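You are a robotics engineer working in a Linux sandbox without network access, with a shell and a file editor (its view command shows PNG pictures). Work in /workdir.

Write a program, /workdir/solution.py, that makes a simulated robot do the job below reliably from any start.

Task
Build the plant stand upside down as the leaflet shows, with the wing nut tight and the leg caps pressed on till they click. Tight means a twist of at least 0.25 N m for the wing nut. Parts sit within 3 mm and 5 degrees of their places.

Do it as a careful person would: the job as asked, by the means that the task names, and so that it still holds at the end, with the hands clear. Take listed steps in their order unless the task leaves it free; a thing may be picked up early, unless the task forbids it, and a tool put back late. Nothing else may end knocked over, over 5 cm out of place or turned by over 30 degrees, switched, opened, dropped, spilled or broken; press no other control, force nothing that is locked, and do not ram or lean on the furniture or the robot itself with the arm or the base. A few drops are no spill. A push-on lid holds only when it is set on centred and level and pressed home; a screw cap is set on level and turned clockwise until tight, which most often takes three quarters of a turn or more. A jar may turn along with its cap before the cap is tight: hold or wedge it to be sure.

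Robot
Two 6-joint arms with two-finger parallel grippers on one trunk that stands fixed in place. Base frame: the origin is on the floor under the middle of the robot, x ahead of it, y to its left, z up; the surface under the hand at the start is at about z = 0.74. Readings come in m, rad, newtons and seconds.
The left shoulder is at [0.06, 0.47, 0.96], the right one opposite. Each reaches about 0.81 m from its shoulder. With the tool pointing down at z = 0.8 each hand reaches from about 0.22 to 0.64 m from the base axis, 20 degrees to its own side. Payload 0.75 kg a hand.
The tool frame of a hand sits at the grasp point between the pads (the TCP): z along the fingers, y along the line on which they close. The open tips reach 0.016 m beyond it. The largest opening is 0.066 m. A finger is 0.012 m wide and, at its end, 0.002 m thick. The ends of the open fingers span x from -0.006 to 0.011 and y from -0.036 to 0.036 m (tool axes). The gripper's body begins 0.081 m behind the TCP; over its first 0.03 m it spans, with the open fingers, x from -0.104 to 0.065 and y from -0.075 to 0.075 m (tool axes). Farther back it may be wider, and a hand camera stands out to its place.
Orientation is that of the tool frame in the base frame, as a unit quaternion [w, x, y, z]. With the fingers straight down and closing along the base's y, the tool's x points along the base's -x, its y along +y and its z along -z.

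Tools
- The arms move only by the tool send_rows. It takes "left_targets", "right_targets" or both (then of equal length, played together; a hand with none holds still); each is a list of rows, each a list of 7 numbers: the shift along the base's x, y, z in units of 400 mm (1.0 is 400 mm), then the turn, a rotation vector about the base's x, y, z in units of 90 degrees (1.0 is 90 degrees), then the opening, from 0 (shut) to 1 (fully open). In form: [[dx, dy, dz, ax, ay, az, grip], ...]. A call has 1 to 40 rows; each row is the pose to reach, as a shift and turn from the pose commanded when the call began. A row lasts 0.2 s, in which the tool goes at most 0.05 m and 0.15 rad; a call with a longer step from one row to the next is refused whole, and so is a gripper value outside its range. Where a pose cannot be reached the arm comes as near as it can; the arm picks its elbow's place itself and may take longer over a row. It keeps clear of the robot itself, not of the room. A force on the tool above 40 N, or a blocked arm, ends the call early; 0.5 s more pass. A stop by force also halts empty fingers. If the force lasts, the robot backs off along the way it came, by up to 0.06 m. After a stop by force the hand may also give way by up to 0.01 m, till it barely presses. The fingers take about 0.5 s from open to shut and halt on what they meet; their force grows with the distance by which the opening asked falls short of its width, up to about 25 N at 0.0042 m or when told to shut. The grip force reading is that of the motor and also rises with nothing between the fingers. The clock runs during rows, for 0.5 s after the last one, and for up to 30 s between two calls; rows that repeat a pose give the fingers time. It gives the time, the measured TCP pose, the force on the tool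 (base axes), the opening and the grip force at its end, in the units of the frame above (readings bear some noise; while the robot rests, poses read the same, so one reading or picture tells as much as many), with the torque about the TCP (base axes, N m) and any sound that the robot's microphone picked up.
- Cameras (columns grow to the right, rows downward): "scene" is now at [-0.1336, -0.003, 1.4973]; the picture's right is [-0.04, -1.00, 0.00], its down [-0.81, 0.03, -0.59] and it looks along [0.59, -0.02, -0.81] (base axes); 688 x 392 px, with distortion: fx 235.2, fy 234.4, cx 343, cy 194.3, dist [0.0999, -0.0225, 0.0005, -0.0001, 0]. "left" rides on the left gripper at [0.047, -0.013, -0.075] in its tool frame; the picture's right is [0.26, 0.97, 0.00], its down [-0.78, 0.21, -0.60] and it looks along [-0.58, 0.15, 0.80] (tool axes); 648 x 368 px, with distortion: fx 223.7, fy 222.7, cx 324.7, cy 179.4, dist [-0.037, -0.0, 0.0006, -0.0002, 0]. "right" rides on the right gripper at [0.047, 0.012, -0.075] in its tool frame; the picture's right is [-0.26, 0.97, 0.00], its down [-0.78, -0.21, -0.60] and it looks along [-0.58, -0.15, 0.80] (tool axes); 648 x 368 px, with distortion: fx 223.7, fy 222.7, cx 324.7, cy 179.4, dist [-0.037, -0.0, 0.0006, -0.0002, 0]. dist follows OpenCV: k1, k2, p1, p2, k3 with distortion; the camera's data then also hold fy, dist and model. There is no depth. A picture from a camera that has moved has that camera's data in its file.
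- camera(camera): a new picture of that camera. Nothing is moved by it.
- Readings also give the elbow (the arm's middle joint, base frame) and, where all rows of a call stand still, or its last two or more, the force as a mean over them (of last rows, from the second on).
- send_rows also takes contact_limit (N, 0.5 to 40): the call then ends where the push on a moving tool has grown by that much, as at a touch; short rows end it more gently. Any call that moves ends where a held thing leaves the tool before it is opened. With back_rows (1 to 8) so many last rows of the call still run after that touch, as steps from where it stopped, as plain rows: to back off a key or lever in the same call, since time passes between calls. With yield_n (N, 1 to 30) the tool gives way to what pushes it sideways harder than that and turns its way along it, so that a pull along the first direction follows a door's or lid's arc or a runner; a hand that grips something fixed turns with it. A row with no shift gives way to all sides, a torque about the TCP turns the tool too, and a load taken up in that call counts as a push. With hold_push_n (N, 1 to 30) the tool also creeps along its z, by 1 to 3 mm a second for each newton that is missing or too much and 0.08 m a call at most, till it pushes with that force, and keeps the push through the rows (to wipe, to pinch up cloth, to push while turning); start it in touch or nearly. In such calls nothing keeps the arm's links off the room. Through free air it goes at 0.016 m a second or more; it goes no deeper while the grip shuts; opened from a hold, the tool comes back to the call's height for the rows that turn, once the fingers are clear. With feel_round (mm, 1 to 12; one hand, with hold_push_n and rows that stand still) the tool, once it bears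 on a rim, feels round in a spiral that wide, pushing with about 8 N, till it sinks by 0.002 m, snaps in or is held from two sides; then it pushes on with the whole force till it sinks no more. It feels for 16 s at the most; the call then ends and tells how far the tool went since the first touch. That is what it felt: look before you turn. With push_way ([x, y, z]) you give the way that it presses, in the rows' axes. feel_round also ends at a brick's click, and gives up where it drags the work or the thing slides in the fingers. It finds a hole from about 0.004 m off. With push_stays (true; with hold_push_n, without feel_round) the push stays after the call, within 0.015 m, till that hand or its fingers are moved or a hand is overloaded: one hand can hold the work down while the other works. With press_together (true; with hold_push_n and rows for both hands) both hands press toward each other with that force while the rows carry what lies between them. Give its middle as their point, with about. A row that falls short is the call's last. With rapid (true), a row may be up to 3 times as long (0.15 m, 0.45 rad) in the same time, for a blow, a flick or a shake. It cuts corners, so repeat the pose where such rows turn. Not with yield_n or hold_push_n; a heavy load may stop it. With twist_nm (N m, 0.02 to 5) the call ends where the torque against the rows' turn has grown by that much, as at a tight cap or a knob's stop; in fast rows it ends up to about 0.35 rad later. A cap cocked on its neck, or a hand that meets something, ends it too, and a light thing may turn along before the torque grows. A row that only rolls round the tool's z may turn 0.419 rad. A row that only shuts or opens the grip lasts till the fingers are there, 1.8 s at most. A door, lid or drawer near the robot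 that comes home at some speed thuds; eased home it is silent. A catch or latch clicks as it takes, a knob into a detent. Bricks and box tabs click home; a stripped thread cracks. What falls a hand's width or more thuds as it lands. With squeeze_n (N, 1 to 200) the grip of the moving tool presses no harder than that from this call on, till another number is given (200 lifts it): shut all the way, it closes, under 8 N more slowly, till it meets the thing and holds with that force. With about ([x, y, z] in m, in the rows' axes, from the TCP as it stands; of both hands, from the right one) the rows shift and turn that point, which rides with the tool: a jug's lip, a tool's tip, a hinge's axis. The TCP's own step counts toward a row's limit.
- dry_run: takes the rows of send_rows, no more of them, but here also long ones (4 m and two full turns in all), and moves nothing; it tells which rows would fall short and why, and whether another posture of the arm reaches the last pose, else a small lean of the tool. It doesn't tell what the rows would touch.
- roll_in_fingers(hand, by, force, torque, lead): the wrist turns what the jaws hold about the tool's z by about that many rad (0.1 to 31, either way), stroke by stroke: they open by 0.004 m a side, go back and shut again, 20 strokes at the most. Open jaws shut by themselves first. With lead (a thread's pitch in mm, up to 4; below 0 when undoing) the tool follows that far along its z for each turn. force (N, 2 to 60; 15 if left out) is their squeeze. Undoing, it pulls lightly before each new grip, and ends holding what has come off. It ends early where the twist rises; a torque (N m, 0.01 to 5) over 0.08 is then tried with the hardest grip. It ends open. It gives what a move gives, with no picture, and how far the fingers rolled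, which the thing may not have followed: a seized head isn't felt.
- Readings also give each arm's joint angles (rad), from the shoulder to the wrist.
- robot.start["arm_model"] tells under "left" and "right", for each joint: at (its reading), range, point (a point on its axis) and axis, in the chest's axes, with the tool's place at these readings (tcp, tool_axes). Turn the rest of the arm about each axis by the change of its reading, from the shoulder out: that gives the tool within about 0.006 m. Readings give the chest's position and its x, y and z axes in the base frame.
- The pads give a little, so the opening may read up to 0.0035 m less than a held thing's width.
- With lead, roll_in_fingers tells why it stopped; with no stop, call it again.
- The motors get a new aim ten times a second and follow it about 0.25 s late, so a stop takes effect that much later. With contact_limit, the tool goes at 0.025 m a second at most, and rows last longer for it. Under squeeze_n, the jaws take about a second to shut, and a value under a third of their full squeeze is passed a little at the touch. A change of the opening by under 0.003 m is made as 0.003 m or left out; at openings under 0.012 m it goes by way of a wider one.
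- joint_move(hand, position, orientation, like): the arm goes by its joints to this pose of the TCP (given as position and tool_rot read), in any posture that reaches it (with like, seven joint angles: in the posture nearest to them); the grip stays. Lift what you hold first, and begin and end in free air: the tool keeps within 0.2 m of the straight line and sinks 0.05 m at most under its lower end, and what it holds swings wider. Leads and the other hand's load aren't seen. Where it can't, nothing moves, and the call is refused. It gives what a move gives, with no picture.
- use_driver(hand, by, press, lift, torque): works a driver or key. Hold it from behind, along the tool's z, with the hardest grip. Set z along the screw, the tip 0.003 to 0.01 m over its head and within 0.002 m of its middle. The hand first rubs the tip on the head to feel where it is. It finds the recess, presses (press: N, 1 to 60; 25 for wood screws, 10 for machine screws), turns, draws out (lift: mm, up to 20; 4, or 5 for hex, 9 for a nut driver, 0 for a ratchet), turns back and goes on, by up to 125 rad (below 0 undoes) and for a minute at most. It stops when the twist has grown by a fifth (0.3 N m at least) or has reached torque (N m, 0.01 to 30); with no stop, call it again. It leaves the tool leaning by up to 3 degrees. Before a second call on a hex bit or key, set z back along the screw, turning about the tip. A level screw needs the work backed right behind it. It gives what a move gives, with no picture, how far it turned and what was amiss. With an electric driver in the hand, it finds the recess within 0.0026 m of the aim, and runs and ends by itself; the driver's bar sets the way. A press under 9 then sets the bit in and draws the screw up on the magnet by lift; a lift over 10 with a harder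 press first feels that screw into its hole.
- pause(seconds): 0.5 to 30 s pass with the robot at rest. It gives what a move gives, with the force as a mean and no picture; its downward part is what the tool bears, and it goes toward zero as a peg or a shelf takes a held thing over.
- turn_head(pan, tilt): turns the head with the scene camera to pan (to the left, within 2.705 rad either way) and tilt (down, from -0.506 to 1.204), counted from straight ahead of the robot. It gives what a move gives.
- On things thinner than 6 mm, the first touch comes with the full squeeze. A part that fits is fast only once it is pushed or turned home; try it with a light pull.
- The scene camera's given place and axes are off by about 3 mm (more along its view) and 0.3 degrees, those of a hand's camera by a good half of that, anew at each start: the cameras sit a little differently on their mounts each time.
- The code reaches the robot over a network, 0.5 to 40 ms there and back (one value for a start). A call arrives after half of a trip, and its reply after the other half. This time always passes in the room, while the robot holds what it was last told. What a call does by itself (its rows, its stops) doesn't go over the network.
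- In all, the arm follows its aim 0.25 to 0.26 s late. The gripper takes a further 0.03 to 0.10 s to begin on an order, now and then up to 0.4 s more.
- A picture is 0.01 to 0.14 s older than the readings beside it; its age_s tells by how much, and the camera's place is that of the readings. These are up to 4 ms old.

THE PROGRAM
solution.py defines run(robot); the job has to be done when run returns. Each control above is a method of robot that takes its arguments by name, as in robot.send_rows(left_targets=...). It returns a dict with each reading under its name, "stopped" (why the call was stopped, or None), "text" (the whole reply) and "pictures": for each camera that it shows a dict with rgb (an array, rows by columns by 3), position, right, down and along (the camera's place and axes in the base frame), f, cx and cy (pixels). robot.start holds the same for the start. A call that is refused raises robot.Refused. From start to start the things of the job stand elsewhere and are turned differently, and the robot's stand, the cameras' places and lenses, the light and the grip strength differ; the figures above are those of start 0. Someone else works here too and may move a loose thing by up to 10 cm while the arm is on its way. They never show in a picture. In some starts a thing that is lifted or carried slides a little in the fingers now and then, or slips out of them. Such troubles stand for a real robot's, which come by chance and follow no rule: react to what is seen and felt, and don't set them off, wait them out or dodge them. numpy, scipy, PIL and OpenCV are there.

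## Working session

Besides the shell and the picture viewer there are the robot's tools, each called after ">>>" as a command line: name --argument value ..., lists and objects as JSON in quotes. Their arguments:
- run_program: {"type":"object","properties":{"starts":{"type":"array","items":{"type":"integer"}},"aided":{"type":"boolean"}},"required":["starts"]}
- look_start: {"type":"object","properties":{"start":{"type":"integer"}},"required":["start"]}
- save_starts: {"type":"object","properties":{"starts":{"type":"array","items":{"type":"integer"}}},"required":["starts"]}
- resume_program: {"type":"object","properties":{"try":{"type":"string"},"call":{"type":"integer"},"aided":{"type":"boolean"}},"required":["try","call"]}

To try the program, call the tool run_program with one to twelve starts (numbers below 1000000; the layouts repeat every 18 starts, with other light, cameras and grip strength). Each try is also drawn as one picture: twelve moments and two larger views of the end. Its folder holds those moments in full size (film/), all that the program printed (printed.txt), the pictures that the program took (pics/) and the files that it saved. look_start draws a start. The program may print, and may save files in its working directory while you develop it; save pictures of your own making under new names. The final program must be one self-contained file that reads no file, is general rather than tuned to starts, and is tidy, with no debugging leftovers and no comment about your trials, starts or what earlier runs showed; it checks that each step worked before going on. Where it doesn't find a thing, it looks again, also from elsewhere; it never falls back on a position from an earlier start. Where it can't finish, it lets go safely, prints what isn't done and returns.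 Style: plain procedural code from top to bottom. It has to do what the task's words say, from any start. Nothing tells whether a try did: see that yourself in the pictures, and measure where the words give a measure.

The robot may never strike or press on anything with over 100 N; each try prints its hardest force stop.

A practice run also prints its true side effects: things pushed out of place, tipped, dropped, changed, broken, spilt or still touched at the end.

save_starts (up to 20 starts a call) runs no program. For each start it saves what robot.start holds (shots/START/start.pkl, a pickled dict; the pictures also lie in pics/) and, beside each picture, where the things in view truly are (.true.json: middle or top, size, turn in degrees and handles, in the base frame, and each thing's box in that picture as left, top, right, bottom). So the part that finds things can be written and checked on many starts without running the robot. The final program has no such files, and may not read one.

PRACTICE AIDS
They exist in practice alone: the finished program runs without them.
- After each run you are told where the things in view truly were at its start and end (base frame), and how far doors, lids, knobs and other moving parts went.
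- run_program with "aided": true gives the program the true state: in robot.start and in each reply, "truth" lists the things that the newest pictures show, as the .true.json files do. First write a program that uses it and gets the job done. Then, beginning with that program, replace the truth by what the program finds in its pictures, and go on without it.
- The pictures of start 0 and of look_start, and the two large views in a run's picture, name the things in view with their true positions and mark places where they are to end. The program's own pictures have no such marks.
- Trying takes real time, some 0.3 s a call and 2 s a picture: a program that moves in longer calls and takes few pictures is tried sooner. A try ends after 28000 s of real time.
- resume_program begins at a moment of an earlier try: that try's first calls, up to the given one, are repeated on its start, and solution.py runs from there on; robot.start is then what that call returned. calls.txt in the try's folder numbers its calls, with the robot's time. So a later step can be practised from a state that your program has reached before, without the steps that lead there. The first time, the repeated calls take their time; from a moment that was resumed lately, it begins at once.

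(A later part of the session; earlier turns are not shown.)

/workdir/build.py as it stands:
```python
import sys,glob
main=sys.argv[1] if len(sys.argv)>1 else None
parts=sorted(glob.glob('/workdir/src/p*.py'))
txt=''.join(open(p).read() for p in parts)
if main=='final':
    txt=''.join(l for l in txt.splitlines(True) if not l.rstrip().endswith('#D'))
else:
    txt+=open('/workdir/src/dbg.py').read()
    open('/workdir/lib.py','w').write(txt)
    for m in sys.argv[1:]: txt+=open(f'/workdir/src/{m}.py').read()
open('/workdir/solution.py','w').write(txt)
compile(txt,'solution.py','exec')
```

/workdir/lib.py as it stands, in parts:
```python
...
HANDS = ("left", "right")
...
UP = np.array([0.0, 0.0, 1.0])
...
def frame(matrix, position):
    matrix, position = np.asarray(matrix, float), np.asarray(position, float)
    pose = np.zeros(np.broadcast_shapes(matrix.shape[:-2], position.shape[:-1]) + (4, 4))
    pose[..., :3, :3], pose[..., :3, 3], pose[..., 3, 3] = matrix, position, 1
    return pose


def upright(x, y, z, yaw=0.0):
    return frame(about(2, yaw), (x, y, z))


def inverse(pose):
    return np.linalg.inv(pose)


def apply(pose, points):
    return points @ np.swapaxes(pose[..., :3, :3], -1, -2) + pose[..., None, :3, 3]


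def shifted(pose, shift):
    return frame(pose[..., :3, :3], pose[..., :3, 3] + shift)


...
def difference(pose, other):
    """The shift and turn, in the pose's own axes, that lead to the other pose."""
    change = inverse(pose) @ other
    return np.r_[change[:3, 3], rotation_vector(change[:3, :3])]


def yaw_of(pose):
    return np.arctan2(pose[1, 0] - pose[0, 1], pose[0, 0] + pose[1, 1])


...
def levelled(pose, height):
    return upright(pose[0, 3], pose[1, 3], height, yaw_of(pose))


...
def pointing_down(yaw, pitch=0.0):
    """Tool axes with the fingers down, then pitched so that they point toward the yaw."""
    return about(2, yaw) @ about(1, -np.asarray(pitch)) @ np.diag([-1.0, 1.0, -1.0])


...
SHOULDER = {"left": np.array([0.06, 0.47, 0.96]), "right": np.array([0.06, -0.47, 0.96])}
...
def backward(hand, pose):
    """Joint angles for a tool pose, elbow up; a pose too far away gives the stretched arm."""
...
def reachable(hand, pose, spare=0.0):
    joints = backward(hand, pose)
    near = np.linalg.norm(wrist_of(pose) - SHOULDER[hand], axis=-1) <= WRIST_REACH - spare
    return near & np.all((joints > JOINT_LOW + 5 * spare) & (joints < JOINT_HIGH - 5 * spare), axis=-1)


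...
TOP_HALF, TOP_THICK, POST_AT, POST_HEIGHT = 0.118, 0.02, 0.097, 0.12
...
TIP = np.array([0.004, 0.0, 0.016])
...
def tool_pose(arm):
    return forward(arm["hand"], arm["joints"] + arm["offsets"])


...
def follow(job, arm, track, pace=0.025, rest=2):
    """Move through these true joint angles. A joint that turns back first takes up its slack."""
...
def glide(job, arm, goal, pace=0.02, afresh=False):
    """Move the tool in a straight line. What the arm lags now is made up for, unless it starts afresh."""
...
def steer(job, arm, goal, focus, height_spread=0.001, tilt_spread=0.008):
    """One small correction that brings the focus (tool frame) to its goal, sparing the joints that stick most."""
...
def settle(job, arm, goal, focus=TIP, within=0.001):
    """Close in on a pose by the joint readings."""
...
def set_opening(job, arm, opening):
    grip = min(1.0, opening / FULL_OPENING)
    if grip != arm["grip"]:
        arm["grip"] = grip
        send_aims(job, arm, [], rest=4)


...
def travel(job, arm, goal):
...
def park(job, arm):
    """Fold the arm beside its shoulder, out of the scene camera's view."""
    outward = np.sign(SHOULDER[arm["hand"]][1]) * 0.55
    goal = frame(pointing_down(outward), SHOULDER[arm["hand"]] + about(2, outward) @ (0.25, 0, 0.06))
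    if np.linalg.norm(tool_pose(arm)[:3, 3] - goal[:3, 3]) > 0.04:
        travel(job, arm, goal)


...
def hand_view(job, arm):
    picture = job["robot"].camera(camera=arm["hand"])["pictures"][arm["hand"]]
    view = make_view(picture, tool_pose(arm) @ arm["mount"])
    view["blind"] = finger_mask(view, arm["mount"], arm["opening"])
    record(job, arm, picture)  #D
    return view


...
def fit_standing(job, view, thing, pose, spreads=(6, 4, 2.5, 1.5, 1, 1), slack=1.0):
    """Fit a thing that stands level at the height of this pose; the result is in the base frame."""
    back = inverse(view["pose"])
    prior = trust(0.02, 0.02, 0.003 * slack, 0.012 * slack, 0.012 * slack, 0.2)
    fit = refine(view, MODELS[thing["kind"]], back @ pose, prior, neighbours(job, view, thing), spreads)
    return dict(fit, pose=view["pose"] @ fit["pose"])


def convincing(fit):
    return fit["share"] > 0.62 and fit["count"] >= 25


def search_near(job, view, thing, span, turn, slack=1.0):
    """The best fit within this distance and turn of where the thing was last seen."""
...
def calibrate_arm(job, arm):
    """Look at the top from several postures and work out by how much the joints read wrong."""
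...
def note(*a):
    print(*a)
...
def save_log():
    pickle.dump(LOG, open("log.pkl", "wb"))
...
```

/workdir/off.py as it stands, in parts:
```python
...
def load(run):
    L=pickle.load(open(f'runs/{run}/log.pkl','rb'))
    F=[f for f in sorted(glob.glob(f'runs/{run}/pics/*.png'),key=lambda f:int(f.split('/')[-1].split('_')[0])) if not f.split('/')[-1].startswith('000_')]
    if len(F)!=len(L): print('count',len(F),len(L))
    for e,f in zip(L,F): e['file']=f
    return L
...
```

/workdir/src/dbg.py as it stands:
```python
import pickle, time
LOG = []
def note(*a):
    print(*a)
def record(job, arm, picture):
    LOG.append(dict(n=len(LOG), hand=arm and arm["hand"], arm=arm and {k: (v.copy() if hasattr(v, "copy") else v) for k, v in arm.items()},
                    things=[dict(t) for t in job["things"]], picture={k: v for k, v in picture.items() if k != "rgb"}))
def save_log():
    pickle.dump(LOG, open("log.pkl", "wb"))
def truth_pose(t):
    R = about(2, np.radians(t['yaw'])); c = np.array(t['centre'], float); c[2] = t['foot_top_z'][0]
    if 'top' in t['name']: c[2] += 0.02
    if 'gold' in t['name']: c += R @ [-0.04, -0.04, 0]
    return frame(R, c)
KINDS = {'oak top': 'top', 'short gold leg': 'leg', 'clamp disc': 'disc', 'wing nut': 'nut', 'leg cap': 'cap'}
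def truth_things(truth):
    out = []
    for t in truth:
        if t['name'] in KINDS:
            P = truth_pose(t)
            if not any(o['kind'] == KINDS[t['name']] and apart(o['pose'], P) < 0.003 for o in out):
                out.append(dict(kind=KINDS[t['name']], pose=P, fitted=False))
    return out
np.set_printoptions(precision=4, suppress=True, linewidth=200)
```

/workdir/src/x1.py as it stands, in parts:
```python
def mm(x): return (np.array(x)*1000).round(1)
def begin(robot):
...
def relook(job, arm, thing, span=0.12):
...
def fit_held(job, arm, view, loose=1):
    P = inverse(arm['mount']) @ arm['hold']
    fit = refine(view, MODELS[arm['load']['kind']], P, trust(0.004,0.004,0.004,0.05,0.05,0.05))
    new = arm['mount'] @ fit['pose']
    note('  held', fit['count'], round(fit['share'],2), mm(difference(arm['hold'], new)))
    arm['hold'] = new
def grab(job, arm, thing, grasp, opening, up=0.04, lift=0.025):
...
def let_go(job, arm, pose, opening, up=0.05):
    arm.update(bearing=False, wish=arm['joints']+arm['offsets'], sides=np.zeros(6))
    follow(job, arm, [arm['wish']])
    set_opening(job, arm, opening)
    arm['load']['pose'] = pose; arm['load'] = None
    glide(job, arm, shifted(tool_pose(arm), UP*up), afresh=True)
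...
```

>>> run_program --starts '[12,2]' --aided true

```text
start 12: the program ran to its end; ended at 337 s after 191 calls; force stops 0; side effects: none; picture: runs/013_start12/film.png
truly, at the start (base frame, m): oak top middle [0.537, 0.084, 0.764], turned -100.0 degrees; short gold leg middle [0.387, 0.396, 0.8], turned -109.0 degrees; short gold leg middle [0.408, -0.192, 0.8], turned 125.0 degrees; short gold leg middle [0.677, -0.224, 0.8], turned 171.0 degrees; short gold leg middle [0.618, 0.3, 0.8], turned -76.0 degrees; clamp disc middle [0.464, 0.568, 0.748], turned -85.0 degrees; leg cap middle [0.476, -0.374, 0.75], turned 114.0 degrees; leg cap middle [0.453, -0.423, 0.75], turned 95.0 degrees; leg cap middle [0.511, -0.247, 0.75], turned -79.0 degrees; leg cap middle [0.511, -0.291, 0.75], turned -74.0 degrees; wing nut middle [0.618, 0.428, 0.753], turned 71.0 degrees
truly, at the end (base frame, m): oak top middle [0.537, 0.084, 0.764], turned -100.0 degrees; short gold leg middle [0.675, 0.436, 0.8], turned -88.0 degrees; short gold leg middle [0.702, -0.427, 0.8], turned 90.0 degrees; short gold leg middle [0.677, -0.224, 0.8], turned 171.0 degrees; short gold leg middle [0.618, 0.3, 0.8], turned -76.0 degrees; clamp disc middle [0.464, 0.568, 0.748], turned -85.0 degrees; leg cap middle [0.476, -0.374, 0.75], turned 114.0 degrees; leg cap middle [0.453, -0.423, 0.75], turned 95.0 degrees; leg cap middle [0.511, -0.247, 0.75], turned -79.0 degrees; leg cap middle [0.511, -0.291, 0.75], turned -74.0 degrees; wing nut middle [0.617, 0.428, 0.753], turned 76.0 degrees
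 0.09  -0.1  -10.27]
  held 158 0.95 [-0.3 -0.7  0.  -6.7  3.4 -1.8]
left 0.4 tq [6.18 3.77] model 55 down lead 13 [(51, 2), (59, 2), (55, 13), (50, 26), (57, 27), (54, 39)] [ 2.8 -0.1 -8.7]
left 0.46 tq [7.23 3.96] model 62 down lead 8 [(48, 0), (56, 0), (60, 4), (61, 11), (61, 18), (60, 27), (61, 34)] [ 4.3  0.  -7.8]
left 0.5 tq [7.94 4.05] model 67 down lead 13 [(53, 0), (61, 0), (64, 5), (68, 9), (66, 19), (65, 28), (66, 35)] [ 3.6  0.  -8.2]
left 0.52 tq [8.33 4.1 ] model 70 down lead 20 [(60, 0), (66, 2), (67, 9), (73, 11), (71, 21), (75, 25), (68, 40)] [ 7.8 -0.1 -6.9]
left 0.54 tq [8.68 4.15] model 72 down lead 17 [(57, 0), (63, 2), (71, 2), (77, 4), (84, 5), (90, 7), (98, 7), (104, 9), (112, 9), (118, 11)] [12.4 -0.4 -9.8]
left 0.555 tq [8.92 4.17] model 74 down lead 8 [(48, 0), (56, 0), (62, 2), (70, 2), (77, 3), (85, 3), (91, 5), (99, 5), (105, 7), (111, 9), (119, 9)] [  9.8   0.  -11.1]
TEXT stopped in row 4 (left hand): the arm was blocked; the commanded pose is now the measured one
setback stopped in row 4 (left hand): the arm was blocked; the commanded pose is now the measured one
  look leg 57 0.72 [  1.9  10.6  13.6   6.3  -4.8 -18.9]
  look leg 80 1.0 [ -0.3   2.    1.7   4.8  -2.  -42.7]
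  look leg 79 0.96 [  0.8   2.    3.6   6.7  -2.2 -44. ]
  at grasp [-0.5  0.1 -1.2 -2.2 -2.3 -8.9]
  shut 0.016 [ 0.5 -2.5 -1.6 -0.7  2.3 -6.2]
  held 72 0.8 [ -0.7   2.4  -1.2  15.9   0.7 -55.5]
  lifted [-1.2 -1.  -1.3 -0.   2.3  4.7] [  0.43   0.23 -10.45]
  held 55 0.65 [ -1.6   4.5  -1.6 120.1   9.6  -3.2]
right 0.5 tq [6.84 4.31] model 59 down lead 21 [(59, 2), (65, 4), (64, 13), (65, 20), (63, 30), (64, 37)] [ 3.5 -0.3 -8.8]
right 0.54 tq [7.52 4.44] model 64 down lead 16 [(56, 0), (62, 2), (68, 4), (69, 11), (70, 18), (71, 25), (70, 33)] [ 3.7 -0.2 -8.6]
right 0.57 tq [8.06 4.53] model 68 down lead 21 [(61, 0), (68, 0), (74, 2), (73, 11), (73, 19), (74, 26), (73, 35)] [ 4.3 -0.1 -8.6]
right 0.59 tq [8.43 4.59] model 71 down lead 27 [(67, 0), (73, 2), (74, 9), (73, 18), (72, 27), (72, 35)] [ 7.1  0.1 -7.8]
right 0.61 tq [8.76 4.67] model 73 down lead 23 [(61, 2), (69, 2), (76, 3), (84, 3), (90, 5), (98, 5), (104, 7), (110, 9), (118, 9)] [ 12.4  -0.1 -10. ]
right 0.63 tq [9.1  4.72] model 75 down lead 21 [(61, 0), (69, 0), (75, 2), (83, 2), (89, 4), (97, 4), (103, 6), (111, 6), (118, 7)] [ 11.6   0.  -10.2]
right 0.65 tq [9.47 4.78] model 78 down lead 27 [(67, 0), (75, 0), (82, 1), (90, 1), (96, 3), (104, 3), (110, 5), (118, 5)] [15.7 -0.4 -9. ]

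start 2: the program ran to its end; ended at 248 s after 123 calls; force stops 0; side effects: none; picture: runs/013_start2/film.png
truly, at the start (base frame, m): oak top middle [0.533, -0.041, 0.764], turned -87.0 degrees; short gold leg middle [0.468, 0.184, 0.8], turned -40.0 degrees; short gold leg middle [0.6, -0.415, 0.8], turned -84.0 degrees; short gold leg middle [0.494, -0.232, 0.8], turned -86.0 degrees; short gold leg middle [0.659, 0.263, 0.8], turned 30.0 degrees; clamp disc middle [0.471, 0.399, 0.748], turned -49.0 degrees; leg cap middle [0.531, -0.554, 0.75], turned 26.0 degrees; leg cap middle [0.408, -0.386, 0.75], turned -124.0 degrees; leg cap middle [0.375, -0.237, 0.75], turned -146.0 degrees; leg cap middle [0.594, -0.201, 0.75], turned 165.0 degrees; wing nut middle [0.642, 0.449, 0.753], turned 118.0 degrees
truly, at the end (base frame, m): oak top middle [0.533, -0.041, 0.764], turned -87.0 degrees; short gold leg middle [0.674, 0.517, 0.806], turned 1.0 degrees; short gold leg middle [0.6, -0.415, 0.8], turned -84.0 degrees; short gold leg middle [0.514, -0.272, 0.8], turned -86.0 degrees; short gold leg middle [0.659, 0.263, 0.8], turned 30.0 degrees; clamp disc middle [0.471, 0.399, 0.748], turned -49.0 degrees; leg cap middle [0.531, -0.554, 0.75], turned 26.0 degrees; leg cap middle [0.408, -0.386, 0.75], turned -124.0 degrees; leg cap middle [0.375, -0.237, 0.75], turned -146.0 degrees; leg cap middle [0.594, -0.201, 0.75], turned 165.0 degrees; wing nut middle [0.636, 0.459, 0.757], turned 109.0 degrees
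mount True
mount True
  searching 82 0.3
  look leg 184 0.98 [-48.9  -2.2   2.2   1.5  -4.7 -28.6]
  look leg 215 0.83 [-0.1  0.1  0.2 24.7 -3.1  6.9]
  at grasp [-0.4 -0.8 -0.  -0.1 10.4  2. ]
  shut 0.0158 [-0.3  0.   1.  -0.2  7.4 -0. ]
  held 151 0.92 [-0.6 -0.1  1.2  3.3 -3.3 -3.8]
  lifted [-1.3 -0.8 -0.5 -0.1 -3.  -7.1] [ 0.07 -0.19 -9.91]
  held 135 0.81 [-0.4 -0.4  0.1 -3.7  4.4  2.4]
left 0.4 tq [6.21 3.79] model 55 down lead 61 [(57, 43)] [ 6.6 -0.  -7.2]
left 0.46 tq [7.25 3.93] model 62 down lead 17 [(57, 0), (63, 2), (59, 14), (64, 17), (61, 27), (57, 39)] [ 5.2  0.2 -7.5]
left 0.5 tq [7.94 4.04] model 67 down lead 16 [(56, 0), (62, 2), (65, 7), (68, 12), (67, 21), (64, 32)] [ 4.8  0.2 -7.7]
left 0.52 tq [8.32 4.09] model 70 down lead 21 [(61, 0), (67, 2), (70, 7), (68, 17), (70, 23), (75, 26), (71, 38)] [ 5.4  0.2 -7.8]
left 0.54 tq [8.67 4.13] model 72 down lead 22 [(62, 0), (68, 2), (69, 9), (65, 21), (66, 28), (70, 32)] [ 5.2  0.  -7.9]
left 0.555 tq [8.94 4.14] model 74 down lead 23 [(62, 1), (70, 1), (76, 3), (84, 3), (92, 3), (98, 5), (104, 7), (111, 8), (119, 8)] [22.1 -0.1 -7.5]
left 0.57 tq [9.22 4.15] model 76 down lead 24 [(62, 2), (68, 4), (76, 4), (84, 4), (92, 4), (97, 7), (103, 9), (113, 7), (117, 11)] [20.4  0.3 -7.8]
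TEXT stopped in row 4 (left hand): the arm was blocked; the commanded pose is now the measured one
setback stopped in row 4 (left hand): the arm was blocked; the commanded pose is now the measured one
  look leg 168 0.88 [ 0.9 -1.6  1.2  1.  -2.   0. ]
  at grasp [ 0.6 -0.2 -0.4  4.6 -0.7  1.5]
  shut 0.0158 [ 0.2  0.6 -0.3  4.6  1.8  0.4]
  held 206 0.9 [-0.3 -0.1 -1.1  2.6 -7.8 -1.8]
  lifted [ 3.  -0.8  1.3  4.6  4.9 -9.6] [  0.03  -0.14 -10.68]
  held 171 0.75 [-0.4 -0.5  0.3 -2.5  3.4 -1.2]
TEXT stopped in row 8 (right hand): the held thing left the tool; the commanded pose is now the measured one
setback stopped in row 8 (right hand): the held thing left the tool; the commanded pose is now the measured one
```

```bash
cd /workdir && python - <<'EOF'
import pickle,numpy as np
s=pickle.load(open('shots/6/start.pkl','rb'))
print(s.keys())
print([ (j['range']) for j in s['arm_model']['left']['joints']] if 'joints' in s['arm_model']['left'] else s['arm_model']['left'])
EOF
cat runs/013_start2/calls.txt | tail -12 | cut -c1-200
cat > src/x5.py <<'EOF'
def show(job, arm, tag, ref):
    note(tag, mm(tool_pose(arm)[:3,3]-ref[:3,3]), 'F', arm['force'].round(1), 'T', arm['torque'].round(2), 'op', arm['opening'], job['heard'])
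def servo2(job, arm, target, seat, heights, focus, yaw_free=False):
    for height in heights:
        for k in range(4):
            view = hand_view(job, arm)
            fit_held(job, arm, view)
            fit = fit_standing(job, view, target, target['pose'], (4,2.5,1.5,1,1))
            if not convincing(fit):
                note('  searching', fit['count'], round(fit['share'],2)); fit = search_near(job, view, target, 0.12, 0.6)
            target['pose'] = levelled(fit['pose'], target['pose'][2,3])
            goal = shifted(fit['pose'] @ seat, UP*height)
            held = tool_pose(arm) @ arm['hold']
            if yaw_free: goal = goal @ upright(0,0,0,yaw_of(inverse(goal) @ held))
            err = difference(goal, held)
            note(' servo', height, fit['count'], round(fit['share'],2), 'err', mm(err))
            if np.hypot(*err[:2]) < 0.0006 and abs(err[5]) < 0.015 and abs(err[2]) < 0.002: break
            if np.abs(err[:3]).max() > 0.008: glide(job, arm, goal @ inverse(arm['hold']))
            settle(job, arm, goal @ inverse(arm['hold']), apply(arm['hold'], focus[None])[0], 0.0005)
    return goal @ inverse(arm['hold'])
def sink(job, arm, goal, focus, steps, step=0.002, fmax=8):
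    ref = tool_pose(arm)
    for k in range(steps):
        g = goal.copy(); g[2,3] = tool_pose(arm)[2,3] - step
        steer(job, arm, g, apply(arm['hold'], focus[None])[0], 0.0005, 0.008)
        show(job, arm, '  sink', ref)
        if arm['force'][2] > fmax: break
def grasp_for(hand, thing, seatpose, z, yaws, pitches=(0,), x=TIP):
    best = None
    for pitch in pitches:
        for yaw in yaws:
            R = pointing_down(yaw, pitch); g = frame(R, np.array([0,0,z]) - R @ x)
            P = np.array([thing['pose'] @ g, shifted(thing['pose'] @ g, UP*0.04)] + ([shifted(seatpose @ g, UP*0.035)] if seatpose is not None else []))
            cost = abs(pitch)*5 + np.abs(backward(hand, P)[:,5]).max()
            if reachable(hand, P).all() and (best is None or cost < best[0]): best = (cost, g)
    return best[1]
def exp_nut(job):
    arm = job['left']; top = job['top']; calibrate_arm(job, arm)
    disc, nut = [[t for t in job['things'] if t['kind']==k][0] for k in ('disc','nut')]
    O = np.zeros(3)
    g = grasp_for('left', disc, None, 0.006, np.arange(12)*np.pi/6)
    grab(job, arm, disc, g, 0.05)
    head = np.arctan2(*(top['pose'][:3,3]-SHOULDER['left'])[1::-1])
    at = lambda z, yaw: frame(pointing_down(head+yaw), top['pose'][:3,3] + UP*z)
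    travel(job, arm, at(0.07, 0))
    goal = servo2(job, arm, top, np.eye(4), (0.036, 0.032), O, True)
    sink(job, arm, goal, O, 22, fmax=3)
    let_go(job, arm, top['pose'].copy(), 0.05); relook(job, arm, disc)
    g = grasp_for('left', nut, None, 0.003, (0, np.pi), x=np.array([0,0,0.016]))
    grab(job, arm, nut, g, 0.04)
    travel(job, arm, at(0.07, 1.5))
    goal = servo2(job, arm, top, np.eye(4), (0.036, 0.031), O, True)
    sink(job, arm, goal, O, 8, 0.0015, fmax=3)
    hand_view(job, arm)
    ref = tool_pose(arm); arm['load'] = None; tight = False
    for stroke in range(8):
        for k in range(6):
            w = arm['wish'].copy(); w[5] += np.pi/6
            follow(job, arm, [w]); show(job, arm, ' turn %d %d lag %d' % (stroke, k, 1000*(arm['aim'][5]-arm['joints'][5])), ref)
            if abs(arm['torque'][2]) > 0.3: tight = True; break
            if k % 2 and arm['force'][2] < 2: glide(job, arm, shifted(tool_pose(arm), -UP*0.0007))
        hand_view(job, arm)
        if tight: break
        set_opening(job, arm, 0.066); show(job, arm, ' open', ref)
        w = arm['wish'].copy(); w[5] -= np.pi
        follow(job, arm, [w]); hand_view(job, arm)
        set_opening(job, arm, 0); show(job, arm, ' shut', ref)
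    set_opening(job, arm, 0.066); glide(job, arm, shifted(tool_pose(arm), UP*0.05), afresh=True); hand_view(job, arm)
def exp_cap(job):
    arm = job['right']; calibrate_arm(job, arm); O = np.zeros(3)
    near = lambda kind: sorted([t for t in job['things'] if t['kind']==kind], key=lambda t: np.linalg.norm(t['pose'][:3,3]-SHOULDER['right']))
    for leg, cap in list(zip(near('leg'), near('cap')))[:2]:
        g = grasp_for('right', cap, None, 0.009, np.arange(4)*np.pi/2)
        grab(job, arm, cap, g, 0.045)
        seats = [upright(0,0,POST_HEIGHT,k*np.pi/2) for k in range(4)]
        ok = [s for s in seats if reachable('right', shifted(leg['pose']@s, UP*0.03) @ inverse(arm['hold']))]
        if not ok: note('no reach'); let_go(job, arm, cap['pose'], 0.045); continue
        seat = min(ok, key=lambda s: (s @ inverse(arm['hold']))[:2,0] @ (1,1))
        travel(job, arm, shifted(leg['pose'] @ seat, UP*0.03) @ inverse(arm['hold']))
        goal = servo2(job, arm, leg, seat, (0.012, 0.004), O)
        sink(job, arm, goal, O, 14, fmax=6); view = hand_view(job, arm); fit_held(job, arm, view)
        sink(job, arm, goal, O, 10, 0.003, fmax=30); view = hand_view(job, arm); fit_held(job, arm, view)
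        let_go(job, arm, tool_pose(arm) @ arm['hold'], 0.045); relook(job, arm, cap)
def exp_drag(job):
    arm = job['left']; top = job['top']; calibrate_arm(job, arm)
    head = np.arctan2(*(top['pose'][:3,3]-SHOULDER['left'])[1::-1]) - yaw_of(top['pose'])
    g = grasp_for('left', top, None, 0.010, [head], (0,0.15,0.3,0.45,0.6))
    grab(job, arm, top, g, 0.04, lift=0); ref = tool_pose(arm)
    for d in [(-0.02,0,0)]*4 + [(0,-0.02,0)]*3 + [(0,0.02,0)]*1:
        glide(job, arm, shifted(tool_pose(arm), np.array(d)), 0.01); show(job, arm, ' drag', ref)
    fit_held(job, arm, hand_view(job, arm))
    let_go(job, arm, levelled(tool_pose(arm) @ arm['hold'], 0.76), 0.04); relook(job, arm, top); park(job, arm)
    arm = job['right']; calibrate_arm(job, arm)
    leg = max([t for t in job['things'] if t['kind']=='leg' and t['pose'][1,3]<0], key=lambda t: np.linalg.norm(t['pose'][:3,3]-SHOULDER['right']))
    g = grasp_for('right', leg, None, 0.05, np.arange(4)*np.pi/2, (0,-0.2,-0.4,-0.6,-0.75,-0.9, 0.9))
    note('grasp', g.round(2).tolist())
    grab(job, arm, leg, g, 0.045, up=0.03, lift=0); ref = tool_pose(arm)
    for d in [(-0.012,-0.02,0)]*6:
        glide(job, arm, shifted(tool_pose(arm), np.array(d)), 0.01); show(job, arm, ' drag', ref)
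    fit_held(job, arm, hand_view(job, arm))
    let_go(job, arm, levelled(tool_pose(arm) @ arm['hold'], 0.74), 0.045, 0.03); relook(job, arm, leg)
def run(robot):
    job = begin(robot); x = job['top']['pose'][0,3]
    try:
        for hand in HANDS: park(job, job[hand])
        (exp_nut if x < 0.395 else exp_cap if x < 0.43 else exp_drag)(job)
    finally:
        save_log()
EOF
python build.py x1 x5
```

```text
dict_keys(['stopped', 'text', 'time', 'left_position', 'left_tool_rot', 'left_ft_force', 'left_wrist_torque', 'left_opening', 'left_grasp_force', 'left_joint angles', 'left_elbow', 'right_position', 'right_tool_rot', 'right_ft_force', 'right_wrist_torque', 'right_opening', 'right_grasp_force', 'right_joint angles', 'right_elbow', 'chest position', 'chest axes', 'head pan, tilt', 'pictures', 'arm_model'])
{'at': [0.90059, 0.27314, 0.0, 1.25384, 0.00122, 1.62734, 0.89832], 'range': [[-3.05433, 3.05433], [-1.81514, 1.22173], [0.0, 0.0], [0.03491, 3.10669], [-3.05433, 3.05433], [-1.8326, 2.19911], [-3.05433, 3.05433]], 'point': [[0.06, 0.47, -0.048], [0.06, 0.47, 0.0], [0.06, 0.47, 0.0], [0.1459, 0.3616, 0.2728], [0.27, 0.2051, 0.2816], [0.3321, 0.1268, 0.2859], [0.3311, 0.1277, 0.1812]], 'axis': [[0.0, 0.0, -1.0], [0.7837, 0.6212, 0.0], [0.0, 0.0, 0.0], [0.7837, 0.6212, 0.0], [-0.6206, 0.7829, -0.0438], [0.7837, 0.6211, -0.0012], [0.0089, -0.0093, 0.9999]], 'slides': [False, False, False, False, False, False, False], 'tcp': [0.3304, 0.1286, 0.0862], 'tool_axes': [[-1.0, 0.0015, 0.0081], [0.0016, 1.0, 0.0093], [-0.0081, 0.0093, -0.9999]]}
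112 229.2 s send_rows
113 230.4 s send_rows
114 231.9 s send_rows
115 231.9 s camera
116 234.2 s send_rows
117 234.3 s camera
118 236.8 s send_rows
119 238.5 s send_rows
120 239.6 s send_rows
121 241.1 s send_rows
122 243.3 s send_rows
123 248.2 s send_rows
```

>>> run_program --starts '[6,13,12]' --aided true

```text
start 6: the program crashed; ended at 158 s after 92 calls; force stops 0; side effects: none; picture: runs/014_start6/film.png
truly, at the start (base frame, m): oak top middle [0.39, 0.008, 0.764], turned -90.0 degrees; short gold leg middle [0.28, 0.255, 0.8], turned -73.0 degrees; short gold leg middle [0.468, -0.33, 0.8], turned -94.0 degrees; short gold leg middle [0.31, -0.211, 0.8], turned 86.0 degrees; short gold leg middle [0.451, 0.251, 0.8], turned -6.0 degrees; clamp disc middle [0.246, 0.493, 0.748], turned 127.0 degrees; leg cap middle [0.267, -0.369, 0.75], turned 103.0 degrees; leg cap middle [0.218, 0.023, 0.75], turned -28.0 degrees; leg cap middle [0.457, -0.192, 0.75], turned 78.0 degrees; leg cap middle [0.403, -0.431, 0.75], turned -77.0 degrees; wing nut middle [0.395, 0.372, 0.753], turned 44.0 degrees; leaflet middle [0.691, -0.081, 0.873], turned -92.0 degrees
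truly, at the end (base frame, m): oak top middle [0.39, 0.008, 0.764], turned -90.0 degrees; short gold leg middle [0.28, 0.255, 0.8], turned -73.0 degrees; short gold leg middle [0.468, -0.33, 0.8], turned -94.0 degrees; short gold leg middle [0.31, -0.211, 0.8], turned 86.0 degrees; short gold leg middle [0.451, 0.251, 0.8], turned -6.0 degrees; clamp disc middle [0.39, 0.008, 0.769], turned 81.0 degrees; leg cap middle [0.267, -0.369, 0.75], turned 103.0 degrees; leg cap middle [0.218, 0.023, 0.75], turned -28.0 degrees; leg cap middle [0.457, -0.192, 0.75], turned 78.0 degrees; leg cap middle [0.403, -0.431, 0.75], turned -77.0 degrees; wing nut middle [0.359, 0.354, 0.748], turned 33.0 degrees
 -0.02] op 0.0287 
  sink [  0.2   1.  -16.6] F [-5.2  7.6 -2. ] T [-0.15 -0.06  0.  ] op 0.0287 
  sink [  0.7  -0.7 -16.6] F [ 0.7 -1.1 -1.3] T [0.09 0.08 0.  ] op 0.0287 
  sink [ -0.1   0.5 -18.9] F [-2.6  4.  -1.8] T [-0.11 -0.12  0.  ] op 0.0287 
  sink [  0.4  -0.3 -18.9] F [-0.6  1.5 -1.7] T [0.1  0.04 0.01] op 0.0287 
  sink [ -0.5   0.1 -22.1] F [-1.9  3.3 -1.4] T [-0.07 -0.11  0.  ] op 0.0287 
  sink [  1.1   0.8 -24.1] F [-0.8 -0.1 -1.2] T [-0.09 -0.03 -0.06] op 0.0287 
  sink [  0.    1.3 -27.5] F [-2.4  3.5 -1.6] T [0.02 0.02 0.03] op 0.0287 
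  sink [ -0.3  -0.5 -27.5] F [-1.6  3.  -0.8] T [0.13 0.05 0.  ] op 0.0287 
  sink [  0.7  -0.3 -29.2] F [-2.1  2.   1.3] T [-0.11 -0.09  0.02] op 0.0287 
  sink [  0.8   0.2 -29.2] F [-3.6  4.7  1.1] T [-0.15 -0.06  0.01] op 0.0287 
  sink [  0.6  -0.4 -29.2] F [ 2.4 -2.8  5.8] T [0.13 0.25 0.02] op 0.0287 
  look disc 124 0.84 [  0.6   0.2   3.5  -5.6   4.1 311.7]
  searching 60 0.45
  look nut 109 0.84 [ 2.3 -3.2 -0.1 -0.5  1.1 -8.4]
  look nut 113 0.84 [-1.7 -0.1  2.2 -9.6  0.1  2.1]
  at grasp [ 0.  -0.5 -0.6  3.6  2.6  7.3]
  shut 0.018 [ 0.2 -0.2  0.1  1.8  3.6  6.3]
  held 83 0.86 [  0.6  -0.5  -0.7 -15.3  -3.7  -2.6]
  lifted [-0.  -0.4  0.7  4.  -1.2  6.5] [-1.12  0.53 -3.24]
  held 89 0.92 [ -0.   -0.1   0.3   0.1 -11.   -3.7]
TEXT stopped in row 9 (left hand): the held thing left the tool; the commanded pose is now the measured one
Traceback (most recent call last):
  File "solution.py", line 1073, in run
    (exp_nut if x < 0.395 else exp_cap if x < 0.43 else exp_drag)(job)
    ~~~~~~~~~~~~~~~~~~~~~~~~~~~~~~~~~~~~~~~~~~~~~~~~~~~~~~~~~~~~~^^^^^
  File "solution.py", line 1018, in exp_nut
    travel(job, arm, at(0.07, 1.5))
    ~~~~~~^^^^^^^^^^^^^^^^^^^^^^^^^
  File "solution.py", line 722, in travel
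    follow(job, arm, kept[1:] + [track[-1]], 0.025 if arm["load"] else 0.04)
    ~~~~~~^^^^^^^^^^^^^^^^^^^^^^^^^^^^^^^^^^^^^^^^^^^^^^^^^^^^^^^^^^^^^^^^^^
  File "solution.py", line 583, in follow
    send_aims(job, arm, aims, pace, rest)
    ~~~~~~~~~^^^^^^^^^^^^^^^^^^^^^^^^^^^^
  File "solution.py", line 571, in send_aims
    raise Setback(str(reply["stopped"]))
<run_path>.Setback: stopped in row 9 (left hand): the held thing left the tool; the commanded pose is now the measured one

start 13: the program ran to its end; ended at 233 s after 178 calls; force stops 0; side effects: none; picture: runs/014_start13/film.png
truly, at the start (base frame, m): oak top middle [0.42, 0.034, 0.764], turned -99.0 degrees; short gold leg middle [0.351, 0.256, 0.8], turned 3.0 degrees; short gold leg middle [0.323, -0.213, 0.8], turned -148.0 degrees; short gold leg middle [0.52, -0.265, 0.8], turned 1.0 degrees; short gold leg middle [0.508, 0.306, 0.8], turned 2.0 degrees; clamp disc middle [0.433, 0.454, 0.748], turned 172.0 degrees; leg cap middle [0.418, -0.284, 0.75], turned 84.0 degrees; leg cap middle [0.441, -0.357, 0.75], turned 120.0 degrees; leg cap middle [0.344, -0.375, 0.75], turned -123.0 degrees; leg cap middle [0.284, -0.436, 0.75], turned 7.0 degrees; wing nut middle [0.656, 0.329, 0.753], turned 149.0 degrees
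truly, at the end (base frame, m): oak top middle [0.42, 0.034, 0.764], turned -99.0 degrees; short gold leg middle [0.351, 0.256, 0.8], turned 3.0 degrees; short gold leg middle [0.323, -0.212, 0.8], turned -148.0 degrees; short gold leg middle [0.52, -0.265, 0.8], turned 2.0 degrees; short gold leg middle [0.508, 0.306, 0.8], turned 2.0 degrees; clamp disc middle [0.433, 0.454, 0.748], turned 172.0 degrees; leg cap middle [0.418, -0.284, 0.75], turned 84.0 degrees; leg cap middle [0.441, -0.357, 0.75], turned 120.0 degrees; leg cap middle [0.481, -0.306, 0.856], turned -89.0 degrees; leg cap middle [0.336, -0.157, 0.856], turned -58.0 degrees; wing nut middle [0.656, 0.329, 0.753], turned 149.0 degrees; felt pad carton middle [0.83, -0.43, 0.78], turned -96.0 degrees; leaflet middle [0.77, 0.008, 0.873], turned -90.0 degrees
5 -11.2]
  held 53 0.93 [ 0.2  0.   0.1  2.9 -6.2 -3. ]
 servo 0.012 125 0.77 err [ 2.4 -1.7 -0.8 17.2 27.3  0.4]
  held 54 0.95 [-0.1 -0.  -0.1 -2.6  4.3  2.6]
 servo 0.012 115 0.78 err [-1.6  1.  -0.8 -8.8 -6.4  1.4]
  held 53 0.95 [ 0.   0.   0.1  4.1  0.7 -3.2]
 servo 0.012 119 0.78 err [-0.8 -1.1 -1.5 15.6 12.1  4.9]
  held 53 0.93 [ 0.  -0.  -0.1 -2.2 -2.6 -0.6]
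 servo 0.004 113 0.77 err [-2.   1.8  7.3 -5.6 -7.8  5.8]
  held 54 0.95 [ 0.   0.   0.  -0.5 -1.2  2.9]
 servo 0.004 109 0.8 err [ -3.6   1.9   2.3 -18.4 -25.2  -0.7]
  held 55 0.96 [ 0.  -0.   0.   1.5 -1.2 -2.5]
 servo 0.004 123 0.78 err [ 3.  -1.8 -2.3 18.4 30.   2.6]
  held 55 0.96 [-0.   0.  -0.   0.2  0.3 -0. ]
 servo 0.004 118 0.8 err [ 0.4  0.5 -0.5  5.9  6.6 -6. ]
  sink [ 0.3 -0.6 -2.3] F [1.3 0.5 1.9] T [-0.06  0.09 -0.01] op 0.0221 
  sink [-0.9  1.3 -4.6] F [-0.6 -0.3  1.3] T [-0.02  0.    0.02] op 0.0221 
  sink [ 0.7 -1.5 -4.6] F [0.3 0.5 1.5] T [-0.02  0.1  -0.03] op 0.0221 
  sink [-1.3  1.5 -7. ] F [1.3 0.3 1.4] T [-0.01  0.08  0.02] op 0.0221 
  sink [ 1.   0.4 -9.8] F [1.6 0.8 2. ] T [-0.08  0.13  0.02] op 0.0221 
  sink [  0.4   0.2 -10.8] F [0.5 0.2 1.7] T [-0.01  0.06  0.  ] op 0.0221 
  sink [ -0.3   0.3 -13.2] F [2.  2.  2.2] T [0.02 0.04 0.  ] op 0.0221 
  sink [ -0.2   0.3 -13.4] F [2.1 2.  2.4] T [-0.05  0.09  0.01] op 0.0221 
  sink [ -0.2   0.5 -15.3] F [2.4 2.1 2.2] T [ 0.01  0.05 -0.01] op 0.0221 
  sink [ -0.4  -0.1 -17.6] F [2.5 2.2 2.2] T [0.   0.06 0.01] op 0.0221 
  sink [ -1.1  -0.4 -20.1] F [2.9 2.2 2.4] T [-0.01  0.12  0.04] op 0.0221 
  sink [ -0.   -0.1 -21.5] F [4.1 2.  8.2] T [-0.06  0.05 -0.01] op 0.0221 
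  held 53 0.95 [ 0.  -0.   0.2 -0.5  2.  -0.4]
  sink [-0.2 -0.1 -0.5] F [ 1.5 -0.1 12.8] T [-0.11 -0.13  0.01] op 0.0221 
  sink [-0.1 -0.  -0.5] F [ 1.   0.1 13. ] T [-0.12  0.1   0.03] op 0.0221 
  sink [-0.1 -0.  -0.5] F [-3.1 -1.2 13.9] T [-0.02 -0.12 -0.03] op 0.0221 
  sink [-0.   1.  -0.5] F [-1.4 -1.  16.5] T [-0.1   0.13  0.02] op 0.0221 
TEXT heard: snap
  sink [ 0.1  0.  -1.4] F [-3.  -0.8 19. ] T [-0.26  0.12 -0.05] op 0.0221 
  sink [ 0.5  0.2 -1.4] F [-0.7 -1.8 26.2] T [-0.23  0.22 -0.09] op 0.0221 
  sink [ 0.4  0.5 -1.7] F [-4.  -3.1 26.8] T [-0.21  0.13 -0.13] op 0.0221 
  sink [ 0.4  0.7 -1.7] F [-4.2 -3.7 28.2] T [-0.06  0.24  0.03] op 0.0221 
  sink [ 0.7 -0.1 -1.7] F [-3.  -2.4 30.1] T [-0.17  0.17  0.07] op 0.0221 
  held 50 0.93 [  0.3  -0.1   0.6  -7.6 -29.5  -6.5]
  look cap 84 0.97 [ -2.3   0.4  -3.8  -4.9 -17.   -5.5]

start 12: the program crashed; ended at 78 s after 29 calls; force stops 0; side effects: none; picture: runs/014_start12/film.png
truly, at the start (base frame, m): oak top middle [0.537, 0.084, 0.764], turned -100.0 degrees; short gold leg middle [0.387, 0.396, 0.8], turned -109.0 degrees; short gold leg middle [0.408, -0.192, 0.8], turned 125.0 degrees; short gold leg middle [0.677, -0.224, 0.8], turned 171.0 degrees; short gold leg middle [0.618, 0.3, 0.8], turned -76.0 degrees; clamp disc middle [0.464, 0.568, 0.748], turned -85.0 degrees; leg cap middle [0.476, -0.374, 0.75], turned 114.0 degrees; leg cap middle [0.453, -0.423, 0.75], turned 95.0 degrees; leg cap middle [0.511, -0.247, 0.75], turned -79.0 degrees; leg cap middle [0.511, -0.291, 0.75], turned -74.0 degrees; wing nut middle [0.618, 0.428, 0.753], turned 71.0 degrees
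truly, at the end (base frame, m): oak top middle [0.481, 0.085, 0.764], turned -100.0 degrees; short gold leg middle [0.387, 0.396, 0.8], turned -109.0 degrees; short gold leg middle [0.408, -0.192, 0.8], turned 125.0 degrees; short gold leg middle [0.677, -0.224, 0.8], turned 171.0 degrees; short gold leg middle [0.618, 0.3, 0.8], turned -76.0 degrees; clamp disc middle [0.464, 0.568, 0.748], turned -85.0 degrees; leg cap middle [0.476, -0.374, 0.75], turned 114.0 degrees; leg cap middle [0.453, -0.423, 0.75], turned 95.0 degrees; leg cap middle [0.511, -0.247, 0.75], turned -79.0 degrees; leg cap middle [0.511, -0.291, 0.75], turned -74.0 degrees; leaflet middle [0.826, 0.172, 0.873], turned -80.0 degrees
mount True
mount True
  look top 174 0.95 [-0.  -0.7  0.7  0.6  3.4 -0.3]
  at grasp [ 0.2  0.4 -1.2  2.9  1.3 -1.2]
  shut 0.0092 [1.4 0.4 0.2 2.9 3.3 1.8]
  held 91 0.91 [-0.6  0.  -0.8 -0.2  3.1  1.1]
 drag [-14.6   4.3  -0.3] F [12.7 -6.6  0.1] T [0.06 0.   0.01] op 0.0092 
 drag [-33.8   6.1  -0.3] F [11.8 -5.6  0.2] T [0.07 0.15 0.01] op 0.0094 
 drag [-54.2   5.8  -0.9] F [10.9 -4.9 -0.1] T [0.05 0.06 0.05] op 0.0094 
TEXT stopped in row 5 (left hand): the held thing left the tool; the commanded pose is now the measured one
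Traceback (most recent call last):
  File "solution.py", line 1073, in run
    (exp_nut if x < 0.395 else exp_cap if x < 0.43 else exp_drag)(job)
    ~~~~~~~~~~~~~~~~~~~~~~~~~~~~~~~~~~~~~~~~~~~~~~~~~~~~~~~~~~~~~^^^^^
  File "solution.py", line 1057, in exp_drag
    glide(job, arm, shifted(tool_pose(arm), np.array(d)), 0.01); show(job, arm, ' drag', ref)
    ~~~~~^^^^^^^^^^^^^^^^^^^^^^^^^^^^^^^^^^^^^^^^^^^^^^^^^^^^^^
  File "solution.py", line 594, in glide
    follow(job, arm, backward(arm["hand"], poses @ inverse(start) @ forward(arm["hand"], arm["wish"])), pace)
    ~~~~~~^^^^^^^^^^^^^^^^^^^^^^^^^^^^^^^^^^^^^^^^^^^^^^^^^^^^^^^^^^^^^^^^^^^^^^^^^^^^^^^^^^^^^^^^^^^^^^^^^^^
  File "solution.py", line 583, in follow
    send_aims(job, arm, aims, pace, rest)
    ~~~~~~~~~^^^^^^^^^^^^^^^^^^^^^^^^^^^^
  File "solution.py", line 571, in send_aims
    raise Setback(str(reply["stopped"]))
<run_path>.Setback: stopped in row 5 (left hand): the held thing left the tool; the commanded pose is now the measured one
```

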